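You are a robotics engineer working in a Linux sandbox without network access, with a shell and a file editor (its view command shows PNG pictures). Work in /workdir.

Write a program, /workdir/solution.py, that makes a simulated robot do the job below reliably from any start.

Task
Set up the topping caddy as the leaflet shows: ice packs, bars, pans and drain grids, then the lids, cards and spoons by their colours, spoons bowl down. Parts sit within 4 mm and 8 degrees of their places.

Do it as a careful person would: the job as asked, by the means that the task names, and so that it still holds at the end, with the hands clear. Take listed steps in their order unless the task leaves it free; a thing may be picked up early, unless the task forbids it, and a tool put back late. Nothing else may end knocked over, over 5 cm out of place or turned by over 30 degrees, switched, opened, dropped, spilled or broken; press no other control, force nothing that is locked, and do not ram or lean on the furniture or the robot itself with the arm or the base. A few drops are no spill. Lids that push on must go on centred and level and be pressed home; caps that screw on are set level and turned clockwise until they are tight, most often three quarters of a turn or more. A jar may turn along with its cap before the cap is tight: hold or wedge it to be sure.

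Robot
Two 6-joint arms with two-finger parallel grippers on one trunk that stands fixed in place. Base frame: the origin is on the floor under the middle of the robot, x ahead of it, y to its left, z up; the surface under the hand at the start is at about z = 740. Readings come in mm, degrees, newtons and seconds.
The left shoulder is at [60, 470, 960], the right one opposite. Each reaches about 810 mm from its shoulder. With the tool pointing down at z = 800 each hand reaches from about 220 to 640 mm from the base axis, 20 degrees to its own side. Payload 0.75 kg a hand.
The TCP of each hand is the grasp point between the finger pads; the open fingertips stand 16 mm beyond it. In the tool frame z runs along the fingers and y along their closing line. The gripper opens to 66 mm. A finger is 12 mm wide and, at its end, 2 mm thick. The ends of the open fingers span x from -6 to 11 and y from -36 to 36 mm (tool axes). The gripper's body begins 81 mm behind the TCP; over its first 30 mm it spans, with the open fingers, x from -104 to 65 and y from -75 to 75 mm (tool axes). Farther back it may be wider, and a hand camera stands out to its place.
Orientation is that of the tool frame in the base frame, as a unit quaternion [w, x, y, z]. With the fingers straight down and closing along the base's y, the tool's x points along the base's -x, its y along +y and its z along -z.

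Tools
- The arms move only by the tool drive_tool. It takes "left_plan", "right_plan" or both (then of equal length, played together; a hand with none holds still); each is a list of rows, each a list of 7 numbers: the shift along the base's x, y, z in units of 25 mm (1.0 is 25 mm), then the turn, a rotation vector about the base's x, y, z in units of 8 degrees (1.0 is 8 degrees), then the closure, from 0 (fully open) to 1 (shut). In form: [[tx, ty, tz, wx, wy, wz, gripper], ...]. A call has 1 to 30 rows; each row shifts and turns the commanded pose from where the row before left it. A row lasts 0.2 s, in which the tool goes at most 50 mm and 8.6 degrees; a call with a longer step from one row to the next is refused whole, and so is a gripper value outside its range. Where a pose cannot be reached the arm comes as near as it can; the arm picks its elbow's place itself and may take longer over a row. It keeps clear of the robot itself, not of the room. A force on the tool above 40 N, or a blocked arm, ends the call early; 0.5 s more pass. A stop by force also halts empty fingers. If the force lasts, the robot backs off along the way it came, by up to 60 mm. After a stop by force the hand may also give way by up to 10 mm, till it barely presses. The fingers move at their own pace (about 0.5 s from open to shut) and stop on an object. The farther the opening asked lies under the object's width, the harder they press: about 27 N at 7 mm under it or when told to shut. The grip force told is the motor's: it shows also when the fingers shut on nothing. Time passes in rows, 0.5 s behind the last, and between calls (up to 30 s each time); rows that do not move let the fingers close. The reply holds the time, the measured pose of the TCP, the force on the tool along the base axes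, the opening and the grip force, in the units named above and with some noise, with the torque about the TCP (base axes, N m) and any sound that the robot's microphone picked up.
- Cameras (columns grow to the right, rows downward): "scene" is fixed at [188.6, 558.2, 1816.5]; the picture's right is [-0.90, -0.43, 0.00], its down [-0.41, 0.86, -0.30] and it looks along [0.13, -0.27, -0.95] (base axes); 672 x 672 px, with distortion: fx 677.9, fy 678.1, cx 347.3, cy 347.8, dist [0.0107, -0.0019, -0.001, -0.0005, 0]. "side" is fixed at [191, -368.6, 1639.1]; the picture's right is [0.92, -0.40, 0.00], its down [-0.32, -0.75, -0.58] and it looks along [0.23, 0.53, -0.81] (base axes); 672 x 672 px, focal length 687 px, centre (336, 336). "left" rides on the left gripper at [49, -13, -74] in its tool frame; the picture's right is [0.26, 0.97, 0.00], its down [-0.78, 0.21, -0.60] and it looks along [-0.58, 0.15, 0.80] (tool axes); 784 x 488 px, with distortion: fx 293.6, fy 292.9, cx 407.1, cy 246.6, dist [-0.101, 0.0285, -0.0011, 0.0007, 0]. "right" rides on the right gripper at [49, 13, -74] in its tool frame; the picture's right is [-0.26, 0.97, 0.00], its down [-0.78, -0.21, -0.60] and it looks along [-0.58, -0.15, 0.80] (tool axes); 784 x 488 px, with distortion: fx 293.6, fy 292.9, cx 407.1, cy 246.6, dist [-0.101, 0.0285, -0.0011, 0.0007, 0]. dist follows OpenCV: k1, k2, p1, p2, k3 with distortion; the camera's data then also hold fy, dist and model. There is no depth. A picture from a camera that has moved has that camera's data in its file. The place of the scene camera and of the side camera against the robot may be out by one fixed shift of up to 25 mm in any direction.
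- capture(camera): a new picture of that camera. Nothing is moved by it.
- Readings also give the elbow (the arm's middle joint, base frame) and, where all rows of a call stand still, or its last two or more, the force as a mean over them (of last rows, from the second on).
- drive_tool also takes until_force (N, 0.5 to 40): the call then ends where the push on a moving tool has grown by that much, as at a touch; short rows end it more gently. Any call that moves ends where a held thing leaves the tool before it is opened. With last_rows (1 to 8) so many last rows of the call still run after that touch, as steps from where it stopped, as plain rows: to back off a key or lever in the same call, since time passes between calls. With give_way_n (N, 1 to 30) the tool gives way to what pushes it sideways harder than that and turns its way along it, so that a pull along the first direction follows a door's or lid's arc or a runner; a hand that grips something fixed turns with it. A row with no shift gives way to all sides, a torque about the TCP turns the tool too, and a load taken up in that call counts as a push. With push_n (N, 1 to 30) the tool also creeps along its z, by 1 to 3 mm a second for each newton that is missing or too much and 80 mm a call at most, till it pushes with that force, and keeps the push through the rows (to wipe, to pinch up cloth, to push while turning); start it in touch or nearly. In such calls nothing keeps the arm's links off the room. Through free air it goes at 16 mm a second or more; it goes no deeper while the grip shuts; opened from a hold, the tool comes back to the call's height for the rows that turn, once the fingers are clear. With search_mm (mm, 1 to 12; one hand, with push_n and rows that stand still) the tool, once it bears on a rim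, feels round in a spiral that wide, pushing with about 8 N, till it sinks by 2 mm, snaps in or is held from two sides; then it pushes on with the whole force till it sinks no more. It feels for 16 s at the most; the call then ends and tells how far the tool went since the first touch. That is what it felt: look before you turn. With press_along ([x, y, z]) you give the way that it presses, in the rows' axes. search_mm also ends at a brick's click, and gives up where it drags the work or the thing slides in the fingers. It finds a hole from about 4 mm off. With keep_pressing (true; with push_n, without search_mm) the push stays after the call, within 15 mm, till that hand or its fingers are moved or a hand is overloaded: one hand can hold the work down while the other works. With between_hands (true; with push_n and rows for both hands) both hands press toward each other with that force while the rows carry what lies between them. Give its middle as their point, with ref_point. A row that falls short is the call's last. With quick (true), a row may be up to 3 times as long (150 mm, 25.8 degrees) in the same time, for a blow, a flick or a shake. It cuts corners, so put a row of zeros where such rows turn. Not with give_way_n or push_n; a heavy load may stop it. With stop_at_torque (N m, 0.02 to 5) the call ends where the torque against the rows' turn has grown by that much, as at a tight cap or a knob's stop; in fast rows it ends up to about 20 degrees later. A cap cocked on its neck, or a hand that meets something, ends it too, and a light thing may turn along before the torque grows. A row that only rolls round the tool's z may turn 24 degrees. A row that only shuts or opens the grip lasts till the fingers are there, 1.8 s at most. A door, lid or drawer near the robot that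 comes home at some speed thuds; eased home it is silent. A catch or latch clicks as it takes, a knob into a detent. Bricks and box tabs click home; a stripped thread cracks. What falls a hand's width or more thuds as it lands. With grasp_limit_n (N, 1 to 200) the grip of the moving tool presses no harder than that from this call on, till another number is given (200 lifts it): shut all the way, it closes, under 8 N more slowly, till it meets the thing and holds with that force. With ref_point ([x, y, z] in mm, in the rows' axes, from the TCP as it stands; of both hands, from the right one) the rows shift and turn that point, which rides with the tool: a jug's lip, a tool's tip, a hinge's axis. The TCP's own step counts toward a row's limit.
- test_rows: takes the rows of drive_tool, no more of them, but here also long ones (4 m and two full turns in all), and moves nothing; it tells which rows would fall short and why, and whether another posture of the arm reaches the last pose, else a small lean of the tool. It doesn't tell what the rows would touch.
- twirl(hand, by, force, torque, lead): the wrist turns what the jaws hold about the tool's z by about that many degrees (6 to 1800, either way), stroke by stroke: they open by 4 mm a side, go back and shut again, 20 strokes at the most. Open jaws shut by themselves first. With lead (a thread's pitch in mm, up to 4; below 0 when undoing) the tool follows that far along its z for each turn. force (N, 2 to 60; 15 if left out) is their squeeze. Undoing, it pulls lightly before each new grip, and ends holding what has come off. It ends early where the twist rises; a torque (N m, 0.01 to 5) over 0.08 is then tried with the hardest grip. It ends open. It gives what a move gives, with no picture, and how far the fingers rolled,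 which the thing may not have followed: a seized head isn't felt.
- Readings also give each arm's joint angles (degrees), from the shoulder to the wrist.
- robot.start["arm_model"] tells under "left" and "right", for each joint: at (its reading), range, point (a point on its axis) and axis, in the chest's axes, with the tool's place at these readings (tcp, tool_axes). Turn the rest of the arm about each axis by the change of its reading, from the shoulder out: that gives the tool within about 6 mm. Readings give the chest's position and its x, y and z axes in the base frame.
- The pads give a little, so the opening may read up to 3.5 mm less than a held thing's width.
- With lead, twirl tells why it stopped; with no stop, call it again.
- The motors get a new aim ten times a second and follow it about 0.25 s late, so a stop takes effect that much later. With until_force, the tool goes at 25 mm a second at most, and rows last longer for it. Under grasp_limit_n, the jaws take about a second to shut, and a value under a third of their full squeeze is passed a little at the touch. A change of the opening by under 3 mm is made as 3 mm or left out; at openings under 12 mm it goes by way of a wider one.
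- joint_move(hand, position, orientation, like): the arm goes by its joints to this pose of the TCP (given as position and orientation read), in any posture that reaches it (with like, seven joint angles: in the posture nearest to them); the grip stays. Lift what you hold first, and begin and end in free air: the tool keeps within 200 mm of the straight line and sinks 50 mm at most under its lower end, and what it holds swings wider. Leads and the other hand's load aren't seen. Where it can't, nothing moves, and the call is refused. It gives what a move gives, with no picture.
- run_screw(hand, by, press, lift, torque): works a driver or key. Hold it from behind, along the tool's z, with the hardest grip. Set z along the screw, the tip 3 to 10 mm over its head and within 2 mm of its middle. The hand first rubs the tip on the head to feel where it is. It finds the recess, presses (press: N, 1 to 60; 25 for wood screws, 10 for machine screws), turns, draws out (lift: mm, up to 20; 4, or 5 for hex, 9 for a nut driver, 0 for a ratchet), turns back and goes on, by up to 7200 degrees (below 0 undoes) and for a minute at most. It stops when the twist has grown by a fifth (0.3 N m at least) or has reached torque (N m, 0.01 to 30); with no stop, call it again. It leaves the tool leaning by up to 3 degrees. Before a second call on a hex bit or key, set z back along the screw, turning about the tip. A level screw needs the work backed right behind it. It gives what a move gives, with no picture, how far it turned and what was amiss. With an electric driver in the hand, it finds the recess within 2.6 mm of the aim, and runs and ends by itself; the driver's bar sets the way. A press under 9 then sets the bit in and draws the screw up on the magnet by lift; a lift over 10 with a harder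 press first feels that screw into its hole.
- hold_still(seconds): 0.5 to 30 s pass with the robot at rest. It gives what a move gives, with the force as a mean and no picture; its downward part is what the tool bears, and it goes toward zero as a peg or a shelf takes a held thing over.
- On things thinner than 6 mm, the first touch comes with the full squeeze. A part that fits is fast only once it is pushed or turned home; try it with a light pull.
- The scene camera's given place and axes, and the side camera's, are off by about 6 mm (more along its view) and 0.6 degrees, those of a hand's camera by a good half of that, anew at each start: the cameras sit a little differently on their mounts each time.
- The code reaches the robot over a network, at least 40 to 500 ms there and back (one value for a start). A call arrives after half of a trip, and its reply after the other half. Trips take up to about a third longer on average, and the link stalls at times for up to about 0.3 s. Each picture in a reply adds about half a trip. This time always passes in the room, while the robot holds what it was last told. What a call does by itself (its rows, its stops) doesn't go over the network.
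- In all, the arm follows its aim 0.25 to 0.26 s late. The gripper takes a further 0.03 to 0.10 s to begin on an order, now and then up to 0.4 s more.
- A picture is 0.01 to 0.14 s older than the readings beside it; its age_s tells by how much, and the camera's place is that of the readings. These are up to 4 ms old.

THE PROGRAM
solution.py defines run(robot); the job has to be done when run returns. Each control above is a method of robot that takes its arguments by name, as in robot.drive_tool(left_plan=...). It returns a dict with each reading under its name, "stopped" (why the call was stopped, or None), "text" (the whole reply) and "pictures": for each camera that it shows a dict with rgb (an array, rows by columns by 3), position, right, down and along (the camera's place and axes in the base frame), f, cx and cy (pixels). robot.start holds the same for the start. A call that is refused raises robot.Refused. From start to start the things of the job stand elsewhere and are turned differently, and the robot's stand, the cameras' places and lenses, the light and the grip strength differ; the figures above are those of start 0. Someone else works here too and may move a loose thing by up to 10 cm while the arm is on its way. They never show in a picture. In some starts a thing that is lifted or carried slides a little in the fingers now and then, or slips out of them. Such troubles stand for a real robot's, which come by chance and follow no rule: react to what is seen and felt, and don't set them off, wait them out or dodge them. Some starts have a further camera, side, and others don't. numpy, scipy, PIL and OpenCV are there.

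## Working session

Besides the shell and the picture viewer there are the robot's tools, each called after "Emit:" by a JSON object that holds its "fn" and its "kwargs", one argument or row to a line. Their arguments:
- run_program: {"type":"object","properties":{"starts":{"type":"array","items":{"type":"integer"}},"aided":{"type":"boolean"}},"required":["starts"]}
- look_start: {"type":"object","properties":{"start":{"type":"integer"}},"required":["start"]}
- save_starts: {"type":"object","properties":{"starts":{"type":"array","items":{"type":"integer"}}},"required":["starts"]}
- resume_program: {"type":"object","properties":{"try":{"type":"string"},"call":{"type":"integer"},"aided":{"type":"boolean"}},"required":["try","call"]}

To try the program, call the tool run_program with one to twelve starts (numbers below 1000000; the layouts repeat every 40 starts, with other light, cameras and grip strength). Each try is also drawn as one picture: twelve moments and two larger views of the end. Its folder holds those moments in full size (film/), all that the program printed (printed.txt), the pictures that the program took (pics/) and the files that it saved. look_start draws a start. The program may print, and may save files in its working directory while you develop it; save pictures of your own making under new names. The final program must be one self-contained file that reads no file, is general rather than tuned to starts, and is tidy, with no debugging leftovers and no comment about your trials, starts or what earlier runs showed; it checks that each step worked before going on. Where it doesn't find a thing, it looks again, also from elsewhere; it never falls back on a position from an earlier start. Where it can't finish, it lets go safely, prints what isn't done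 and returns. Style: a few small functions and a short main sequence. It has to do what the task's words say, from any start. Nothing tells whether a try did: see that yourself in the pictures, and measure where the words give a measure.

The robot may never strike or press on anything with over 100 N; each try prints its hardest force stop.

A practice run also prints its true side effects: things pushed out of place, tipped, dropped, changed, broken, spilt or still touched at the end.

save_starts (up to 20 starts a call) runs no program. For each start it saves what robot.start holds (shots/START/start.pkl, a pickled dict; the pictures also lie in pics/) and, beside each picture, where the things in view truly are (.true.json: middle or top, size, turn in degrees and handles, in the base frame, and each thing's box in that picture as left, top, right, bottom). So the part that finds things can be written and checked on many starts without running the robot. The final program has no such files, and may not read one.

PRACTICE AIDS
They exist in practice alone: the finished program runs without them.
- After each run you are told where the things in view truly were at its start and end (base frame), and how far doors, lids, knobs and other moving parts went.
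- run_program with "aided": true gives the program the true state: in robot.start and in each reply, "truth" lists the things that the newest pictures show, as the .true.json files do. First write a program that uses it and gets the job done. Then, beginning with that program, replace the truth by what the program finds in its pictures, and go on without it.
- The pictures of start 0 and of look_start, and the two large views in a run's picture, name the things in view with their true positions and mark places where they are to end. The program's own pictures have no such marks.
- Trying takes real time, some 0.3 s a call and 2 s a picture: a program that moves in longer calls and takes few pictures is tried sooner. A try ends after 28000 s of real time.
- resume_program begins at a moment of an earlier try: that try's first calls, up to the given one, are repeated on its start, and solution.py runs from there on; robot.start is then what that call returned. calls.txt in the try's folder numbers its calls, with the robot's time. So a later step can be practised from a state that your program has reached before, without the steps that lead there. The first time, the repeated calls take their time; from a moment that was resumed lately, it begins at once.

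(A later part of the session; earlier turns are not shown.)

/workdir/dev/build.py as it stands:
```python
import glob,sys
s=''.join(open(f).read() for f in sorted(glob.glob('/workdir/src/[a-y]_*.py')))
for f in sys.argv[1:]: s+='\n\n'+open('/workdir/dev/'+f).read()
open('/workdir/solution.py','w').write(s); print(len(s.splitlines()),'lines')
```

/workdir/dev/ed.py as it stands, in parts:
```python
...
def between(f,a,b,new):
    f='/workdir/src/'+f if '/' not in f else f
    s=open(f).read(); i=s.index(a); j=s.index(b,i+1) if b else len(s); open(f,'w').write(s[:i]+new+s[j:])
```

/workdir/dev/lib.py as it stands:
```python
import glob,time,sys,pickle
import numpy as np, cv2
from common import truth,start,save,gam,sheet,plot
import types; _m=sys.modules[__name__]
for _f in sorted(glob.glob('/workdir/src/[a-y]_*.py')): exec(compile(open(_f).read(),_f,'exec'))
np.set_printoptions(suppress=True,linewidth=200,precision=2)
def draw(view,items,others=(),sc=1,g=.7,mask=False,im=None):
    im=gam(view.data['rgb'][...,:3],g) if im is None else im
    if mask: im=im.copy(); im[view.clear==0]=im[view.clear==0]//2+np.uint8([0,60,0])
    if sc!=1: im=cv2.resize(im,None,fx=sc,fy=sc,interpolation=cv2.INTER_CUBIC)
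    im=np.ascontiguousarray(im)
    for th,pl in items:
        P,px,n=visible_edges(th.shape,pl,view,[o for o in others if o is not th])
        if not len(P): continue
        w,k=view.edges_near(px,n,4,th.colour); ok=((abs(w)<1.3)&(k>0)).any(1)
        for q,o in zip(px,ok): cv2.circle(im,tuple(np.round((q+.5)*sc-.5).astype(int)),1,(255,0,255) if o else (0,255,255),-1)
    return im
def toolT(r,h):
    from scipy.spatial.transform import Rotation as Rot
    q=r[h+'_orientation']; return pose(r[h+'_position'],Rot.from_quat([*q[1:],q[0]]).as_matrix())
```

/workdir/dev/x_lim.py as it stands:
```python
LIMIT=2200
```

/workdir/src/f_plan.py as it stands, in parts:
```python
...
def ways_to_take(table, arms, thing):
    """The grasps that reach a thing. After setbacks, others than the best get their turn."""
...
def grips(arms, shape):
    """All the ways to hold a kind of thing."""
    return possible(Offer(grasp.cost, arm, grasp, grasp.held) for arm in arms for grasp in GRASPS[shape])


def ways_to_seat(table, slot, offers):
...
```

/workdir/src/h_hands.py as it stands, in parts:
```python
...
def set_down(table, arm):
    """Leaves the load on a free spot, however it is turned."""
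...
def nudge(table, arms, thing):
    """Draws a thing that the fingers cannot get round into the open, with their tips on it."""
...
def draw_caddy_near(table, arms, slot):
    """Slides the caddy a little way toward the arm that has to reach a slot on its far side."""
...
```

```bash
cd /workdir; cat dev/x_log.py; cat dev/sim.py; cat dev/sm.sh dev/lg.sh
```

```text
import pickle as _pk, time as _t, builtins as _b
np.set_printoptions(suppress=True,linewidth=200,precision=1)
_LOG=open('log.txt','w',buffering=1); _FITS=[]; _TRUTH={}; _S=dict(pic=0,t0=_t.time(),depth=0,time=0,table=None,arms=None,calls=0)
def _say(*a): _b.print('%4.0f %4.0f c%d'%(_t.time()-_S['t0'],_S['time'],_S['calls']),'  '*_S['depth'],*a,file=_LOG)
def print(*a,**k):
    if 'GIVE UP' in a[:1] or 'CRASH' in a[:1] or k: _b.print(*a,**k)
    if not k: _say('PRINT',*a)
def _wrap(name,show=lambda *a,**k:'',after=None):
    f=globals()[name]
    def g(*a,**k):
        _say(name,show(*a,**k)); _S['depth']+=1
        try: r=f(*a,**k)
        finally: _S['depth']-=1
        if after: _say(' ->',after(r,*a,**k))
        return r
    globals()[name]=g
_look=Arm.look
def _lk(s):
    class P:
        def capture(_,**k):
            r=robot.capture(**k); _S['truth']=r.get('truth'); return r
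    robot=s.robot; s.robot=P()
    try: v=_look(s)
    finally: s.robot=robot
    _TRUTH[_S['calls']+1]=_S['truth']; v.data['call']=_S['calls']+1
    _S['pic']+=1; _S['calls']+=1; v.data['n']=_S['pic']; v.data['side']=s.side; v.data['gap']=s.gap; v.data['mount']=s.mount; v.data['joints']=s.joints; v.data['base']=v.place
    return v
Arm.look=_lk
_fit=fit
def fit(thing,views,guess,spread,others=(),frame=None):
    r=_fit(thing,views,guess,spread,others,frame); fr=guess if frame is None else frame
    _FITS.append(dict(shape=thing.shape.name,colour=thing.colour,views=[({k:x for k,x in v.data.items() if k!='rgb'},v.place) for v in views],guess=guess,spread=spread,frame=frame,
        others=[(o.shape.name,o.colour,o.place) for o in others],place=r.place,support=r.support,count=r.count,who=_sys._getframe(1).f_code.co_name))
    if _FITS[-1]['who']=='<genexpr>': _FITS[-1]['who']=_sys._getframe(2).f_code.co_name
    if _FITS[-1]['who'] not in('find','best_fit'): _say('fit#%d'%(len(_FITS)-1),thing,'pic',[v.data.get('call') for v in views],'sup %.2f n %d'%(r.support,r.count),to_twist(invert(fr)@r.place@invert(guess)@fr))
    return r
_read=Arm.read
def _rd(s,reply):
    _read(s,reply); _S['time']=reply['time_s']; _S['reply']=reply; _S['calls']+='arm_model' not in reply
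    t=reply.get('text','')
    if any(w in t for w in('sound','heard','short','reach','thud','click','left the')): _say('TEXT',' '.join(l for l in t.splitlines() if any(w in l for w in('sound','heard','short','reach','thud','click','left the')))[:300])
Arm.read=_rd
_drive=Arm.drive; _MOVES=[]
def _dr(s,aims,openings,**k):
    q0=s.joints.copy()
    try: _drive(s,aims,openings,**k)
    finally: _MOVES.append(dict(side=s.side,q0=q0,c=s.inverse(np.array(aims[:len(openings)])),q=s.joints.copy(),call=_S['calls'],held=s.load and s.load.shape.name,raw=_S['reply'][s.side+'_joint angles']))
Arm.drive=_dr
_play=Arm.play
def _fo(s,rows,**k):
    a=s.tool(); goal=s.tool(rows[-1]); who=_sys._getframe(1).f_code.co_name
    try: _play(s,rows,**k)
    finally:
        b=s.tool(); _say(s.side[0].upper(),who,goal[:3,3],'d %.0f'%np.linalg.norm(goal[:3,3]-a[:3,3]),'miss',b[:3,3]-goal[:3,3],to_twist(b@invert(goal))[3:],'q',s.joints.round().astype(int),'gap %.1f'%s.gap,'F',np.round(_S['reply'][s.side+'_contact_force']).astype(int))
Arm.play=_fo
_go=Arm.go_on
def _g2(s,tool,step,point,*a,**k):
    try: _go(s,tool,step,point,*a,**k)
    finally: _say(s.side[0].upper(),'go_on %.0f'%np.linalg.norm(step),'miss',-s.miss(pose(step*np.ones(3))@tool,point),step_between(tool,s.tool())[3:],'q',s.joints.round(1),'F',np.round(_S['reply'][s.side+'_contact_force']).astype(int))
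Arm.go_on=_g2
_KEY={'ice pack':'ice','bar':'pan bar','pan':'topping pan','drain grid':'grid','lid':'lid','card':'card','spoon':'spoon','caddy':'caddy'}
def _true(slot,table):
    """true offset of the nearest like thing from the slot, in the caddy's axes"""
    tr=_S.get('truth') or []; c=[t for t in tr if 'caddy' in t['name']]
    if c: _S['cad']=c[0]
    c=_S.get('cad'); ts=[t for t in tr if _KEY[slot.shape.name] in t['name']]
    if not c or not ts: return None
    yaw=min((c['yaw']+k for k in(0,180,-180,360,-360)),key=lambda y:abs(y-yaw_of(table.caddy.place)))
    C=pose((*c['centre'][:2],740),(0,0,yaw))@pose((0,7,0)); want=carry(pose((slot.lane,0,0))@slot.seat,slot.shape.bounds.mean(0))
    t=min(ts,key=lambda t:np.linalg.norm(carry(invert(C),t['centre'])-want)); e=carry(invert(C),t['centre'])-want
    return (e,'yaw',(t['yaw']-yaw+90)%180-90,'tilt',t['tilt']) if np.linalg.norm(e)<90 else None
_grip=Arm.grip
def _gr(s,o):
    a=s.tool(); _grip(s,o); _say(s.side[0].upper(),'grip',o,'gap',s.gap,'force',_S['reply'][s.side+'_finger_force'],'moved',offset(a,s.tool()))
Arm.grip=_gr
def _keep(table,arms,*a): _S['table'],_S['arms']=table,arms; return ''
_wrap('spot_caddy',after=lambda r,*a,**k:'%.2f'%r.support)
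_wrap('survey',_keep,after=lambda r,t,a:str([(x.error,to_twist(x.flange)) for x in a])+'\n'+'\n'.join('      %s %s'%(x,None if x.place is None else to_twist(x.place)) for x in t.things))
_wrap('plan',after=lambda r,*a:('PLAN',r.step,r.arm and r.arm.side,round(r.cost,1),r.goal and to_twist(r.goal.place),'hold',r.grasp and to_twist(r.grasp.held)))
for _n in('pick','seat','put_down','hand_over','seek','let_go','close_on','inspect','seek_caddy','nudge','draw_caddy_near','set_down'): _wrap(_n)
_wrap('lower',after=lambda r,table,arm,goal,*a:('LOWER',str(arm.load),r,round(height_over(arm,goal),1),'true',_true(_S['slot'],_S['table'])))
_fill=fill
def fill(table,arms,slot):
    _S['slot']=slot; _say('FILL',str(slot.thing),slot.lane)
    try: _fill(table,arms,slot); _say('DONE',str(slot.thing),slot.error(table),'true',_true(slot,table))
    except Trouble as t:
        if not globals().get('LOOSE',1): raise
        print('GIVE UP',t)
        for a in arms:
            if a.load: a.grip(FULL_GAP); a.lose()
_inspect=inspect
def inspect(table,*a):
    _inspect(table,*a); _say('SEEN',str(_S['slot'].thing),_S['slot'].error(table),'true',_true(_S['slot'],table))
import sys as _sys
_run=run
def run(robot):
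    try: _run(robot)
    except Exception:
        import traceback; _say(traceback.format_exc()); print('CRASH',traceback.format_exc().splitlines()[-1])
    finally:
        _pk.dump((_FITS,_TRUTH),open('fits.pkl','wb')); _pk.dump(_MOVES,open('moves.pkl','wb'))

"""sim.py START... : dry run of the flow with a kinematic stand-in robot and an oracle for the fits"""
import lib
from worlds import *
from scipy.spatial.transform import Rotation as Rot
import collections,traceback
cv2.setNumThreads(1)
V='-v' in sys.argv
class Fake:
    class Refused(Exception): pass
    def __init__(s,st): s.start=st; s.n=0; s.pics=0; s.rows=0; s.warn=collections.Counter()
    def bind(s,T,arms):
        s.T=T; s.arms={a.side:a for a in arms}; s.c={a.side:a.aim.copy() for a in arms}; s.q={a.side:a.joints.copy() for a in arms}; s.gap={a.side:66. for a in arms}
        for a in arms: a.robot=s
    def reply(s):
        r=dict(stopped=None,text='',time_s=s.n)
        for h,a in s.arms.items():
            p=a.forward(s.q[h]); x=Rot.from_matrix(p[:3,:3]).as_quat(); r[h+'_position']=p[:3,3]; r[h+'_orientation']=[x[3],*x[:3]]; r[h+'_finger_gap']=s.gap[h]; r[h+'_contact_force']=[0,0,0]; r[h+'_finger_force']=0; r[h+'_joint angles']=[0]*7
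        return r
    def drive_tool(s,**k):
        s.n+=1
        for key,rows in k.items():
            if not key.endswith('_plan'): continue
            h=key[:-5]; a=s.arms[h]; assert 1<=len(rows)<=30; rel=s.T.relief(); worst=99; s.rows+=len(rows)
            for r in rows:
                st=np.array(r[:6])*(25,25,25,8,8,8); assert np.linalg.norm(st[:3])<50 and np.linalg.norm(st[3:])<8.6 and 0<=r[6]<=1
                s.c[h]=stepped(s.c[h],st); c=a.inverse(s.c[h]); up,fo=np.sin(np.radians([c[1]+SHOULDER_BEND,c[1]+c[2]]))
                if np.linalg.norm(a.forward(c)[:3,3]-s.c[h][:3,3])>3 or (c<LOWEST-4).any() or (c>HIGHEST+4).any(): s.warn[f'limit {h} {s.slot} {np.flatnonzero((c<LOWEST-4)|(c>HIGHEST+4))}']+=1
                c-=np.array([0,-.85*up-.5*fo,-.6*fo,0,0,0]); f=np.array([.1,.45+.45*up,.35,.1,.1,.1]); s.q[h]=np.clip(s.q[h],c-f,c+f)
                s.gap[h]=max(66*(1-r[6]),a.load.width-2 if a.load else 0)
                worst=min(worst,clearance(rel,a.tool(s.q[h]),hand_points(s.gap[h])) if not(r[6]==1 and not a.load) else 99)
            who=[f.name for f in traceback.extract_stack() if f.name in('pick','seat','put_down','hand_over','let_go','close_on','inspect','lower','hover','park','nudge','draw_caddy_near','look_from')]
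            if worst<-2: s.warn[f'touch {s.slot} {"/".join(who)} {round(worst/5)*5}']+=1
        return s.reply()
    def capture(s,camera):
        s.pics+=1; a=s.arms[camera]; p=a.forward(s.q[camera])@a.nominal_mount
        return dict(pictures={camera:dict(s.start['pictures'][camera],position=p[:3,3],right=p[:3,0],down=p[:3,1],along=p[:3,2])})
def oracle(thing,views,guess,spread,others=(),frame=None): return Fit(guess,.9,100,np.eye(6))
lib.fit=oracle; SAID=collections.Counter(); lib.print=lambda *a:SAID.update([str(a[0])[:40]])
lib.spot_caddy=lambda T,v,r=0:Fit(T.caddy.place,.9,100)
for f in [a[2:] for a in sys.argv if a[:2]=='-x']: exec(compile(open(f).read(),f,'exec'),lib.__dict__)
fill,all_slots=lib.fill,lib.all_slots
for st in [int(a) for a in sys.argv[1:] if a[0]!='-']:
    T,arms=world(st,np.random.default_rng(st)); F=Fake(start(st)); F.bind(T,arms); getattr(lib,'_S',{}).update(table=T,arms=arms,cad=dict(centre=[0,0])); t0=time.time(); slots=[s for step in all_slots() for s in step]; out=[]; F.slot=''
    for a in arms: park(T,a)
    for sl in slots:
        sl.thing=choose_thing(T,sl,slots); F.slot=str(sl.thing); n=F.n
        try: fill(T,arms,sl); out.append(str(F.n-n))
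        except Trouble as e:
            out.append('XX'); sl.thing.place=sl.place(T)
            for a in arms: a.load=None
    print(st,' '.join(out),'calls',F.n,'%.0fs'%(time.time()-t0),str(dict(F.warn))[:330],str(dict(SAID))[:200],flush=True); SAID.clear()
#!/bin/bash
# sm.sh RUN_startS [n] : compact story of a try
grep -E "FILL|DONE|PRINT|TEXT|LOWER|SEEN|FEEL" /workdir/runs/$1/log.txt | sed -E 's/^ *[0-9]+ +[0-9]+ //; s/ +/ /g; s/array//g; s/np.float64//g; s/\(the readings.*//; s/approached as far as the arm can//' | awk '{k=$0; sub(/^c[0-9]+ /,"",k); if(k!=p) print; p=k}' | cut -c1-170 | head -${2:-200}
#!/bin/bash
# lg.sh RUN_startS from to : the log between two calls
awk -v a=$2 -v b=$3 '{c=substr($3,2)+0} $3 ~ /^c[0-9]+$/ && c>=a && c<=b' /workdir/runs/$1/log.txt | sed -E 's/^ *[0-9]+ +[0-9]+ //; s/ +/ /g; s/array//g; s/np.float64//g; s/\[ /[/g; s/ \]/]/g' | cut -c1-${4:-175}
```

```bash
cd /workdir/dev; cat > e1.py <<'EOF'
from ed import *
between('i_job.py','''    if not ways_to_seat(table, slot, grips(arms, slot.shape)) and not table.drawn and not holder:''','''def advance''','''    if holder:
        set_down(table, holder)
    elif not table.drawn and ways_to_take(table, arms, slot.thing):
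        draw_caddy_near(table, arms, slot)
    else:
        nudge(table, arms, slot.thing)


''')
EOF
cat ed.py; timeout 20 python e1.py; sed -n 22,36p ../src/i_job.py
```

```text
def sub(f,a,b):
    f='/workdir/src/'+f if '/' not in f else f
    s=open(f).read(); assert s.count(a)==1,(f,a,s.count(a)); open(f,'w').write(s.replace(a,b))
def between(f,a,b,new):
    f='/workdir/src/'+f if '/' not in f else f
    s=open(f).read(); i=s.index(a); j=s.index(b,i+1) if b else len(s); open(f,'w').write(s[:i]+new+s[j:])

def make_way(table, arms, slot, holder):
    """Does something about a thing that no plan brings to its slot."""
    print(f"there is no way to bring the {slot.thing} to its place as things stand")
    if holder:
        set_down(table, holder)
    elif not table.drawn and ways_to_take(table, arms, slot.thing):
        draw_caddy_near(table, arms, slot)
    else:
        nudge(table, arms, slot.thing)


def advance(table, arms, slot):
    """Takes the next step toward filling a slot."""
    thing, holder = slot.thing, next((arm for arm in arms if arm.load), None)
```

```bash
cd /workdir/dev; (timeout 400 python sim.py 9 -xx_log.py -xx_strict.py > o1.txt 2>&1 &) ; timeout 400 python sim.py 27 4; sleep 5; cat o1.txt
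```

```text
27 40 41 20 36 20 20 20 21 38 39 18 18 18 19 20 30 35 35 35 calls 525 67s {} {'there is no way to bring the red card to': 1}
4 40 41 37 44 20 20 20 20 39 39 18 18 18 19 20 19 35 35 35 calls 539 66s {'touch blue ice pack pick/look_from -5': 2, 'touch bar nudge -5': 2} {'there is no way to bring the bar to its ': 1}
9 40 41 19 36 20 20 20 21 40 39 18 18 18 19 19 30 35 35 35 calls 525 68s {} {}
```

```bash
cd /workdir; cp -r src dev/src_024; python dev/build.py x_log.py x_guard.py x_lim.py
```

```text
2015 lines
```

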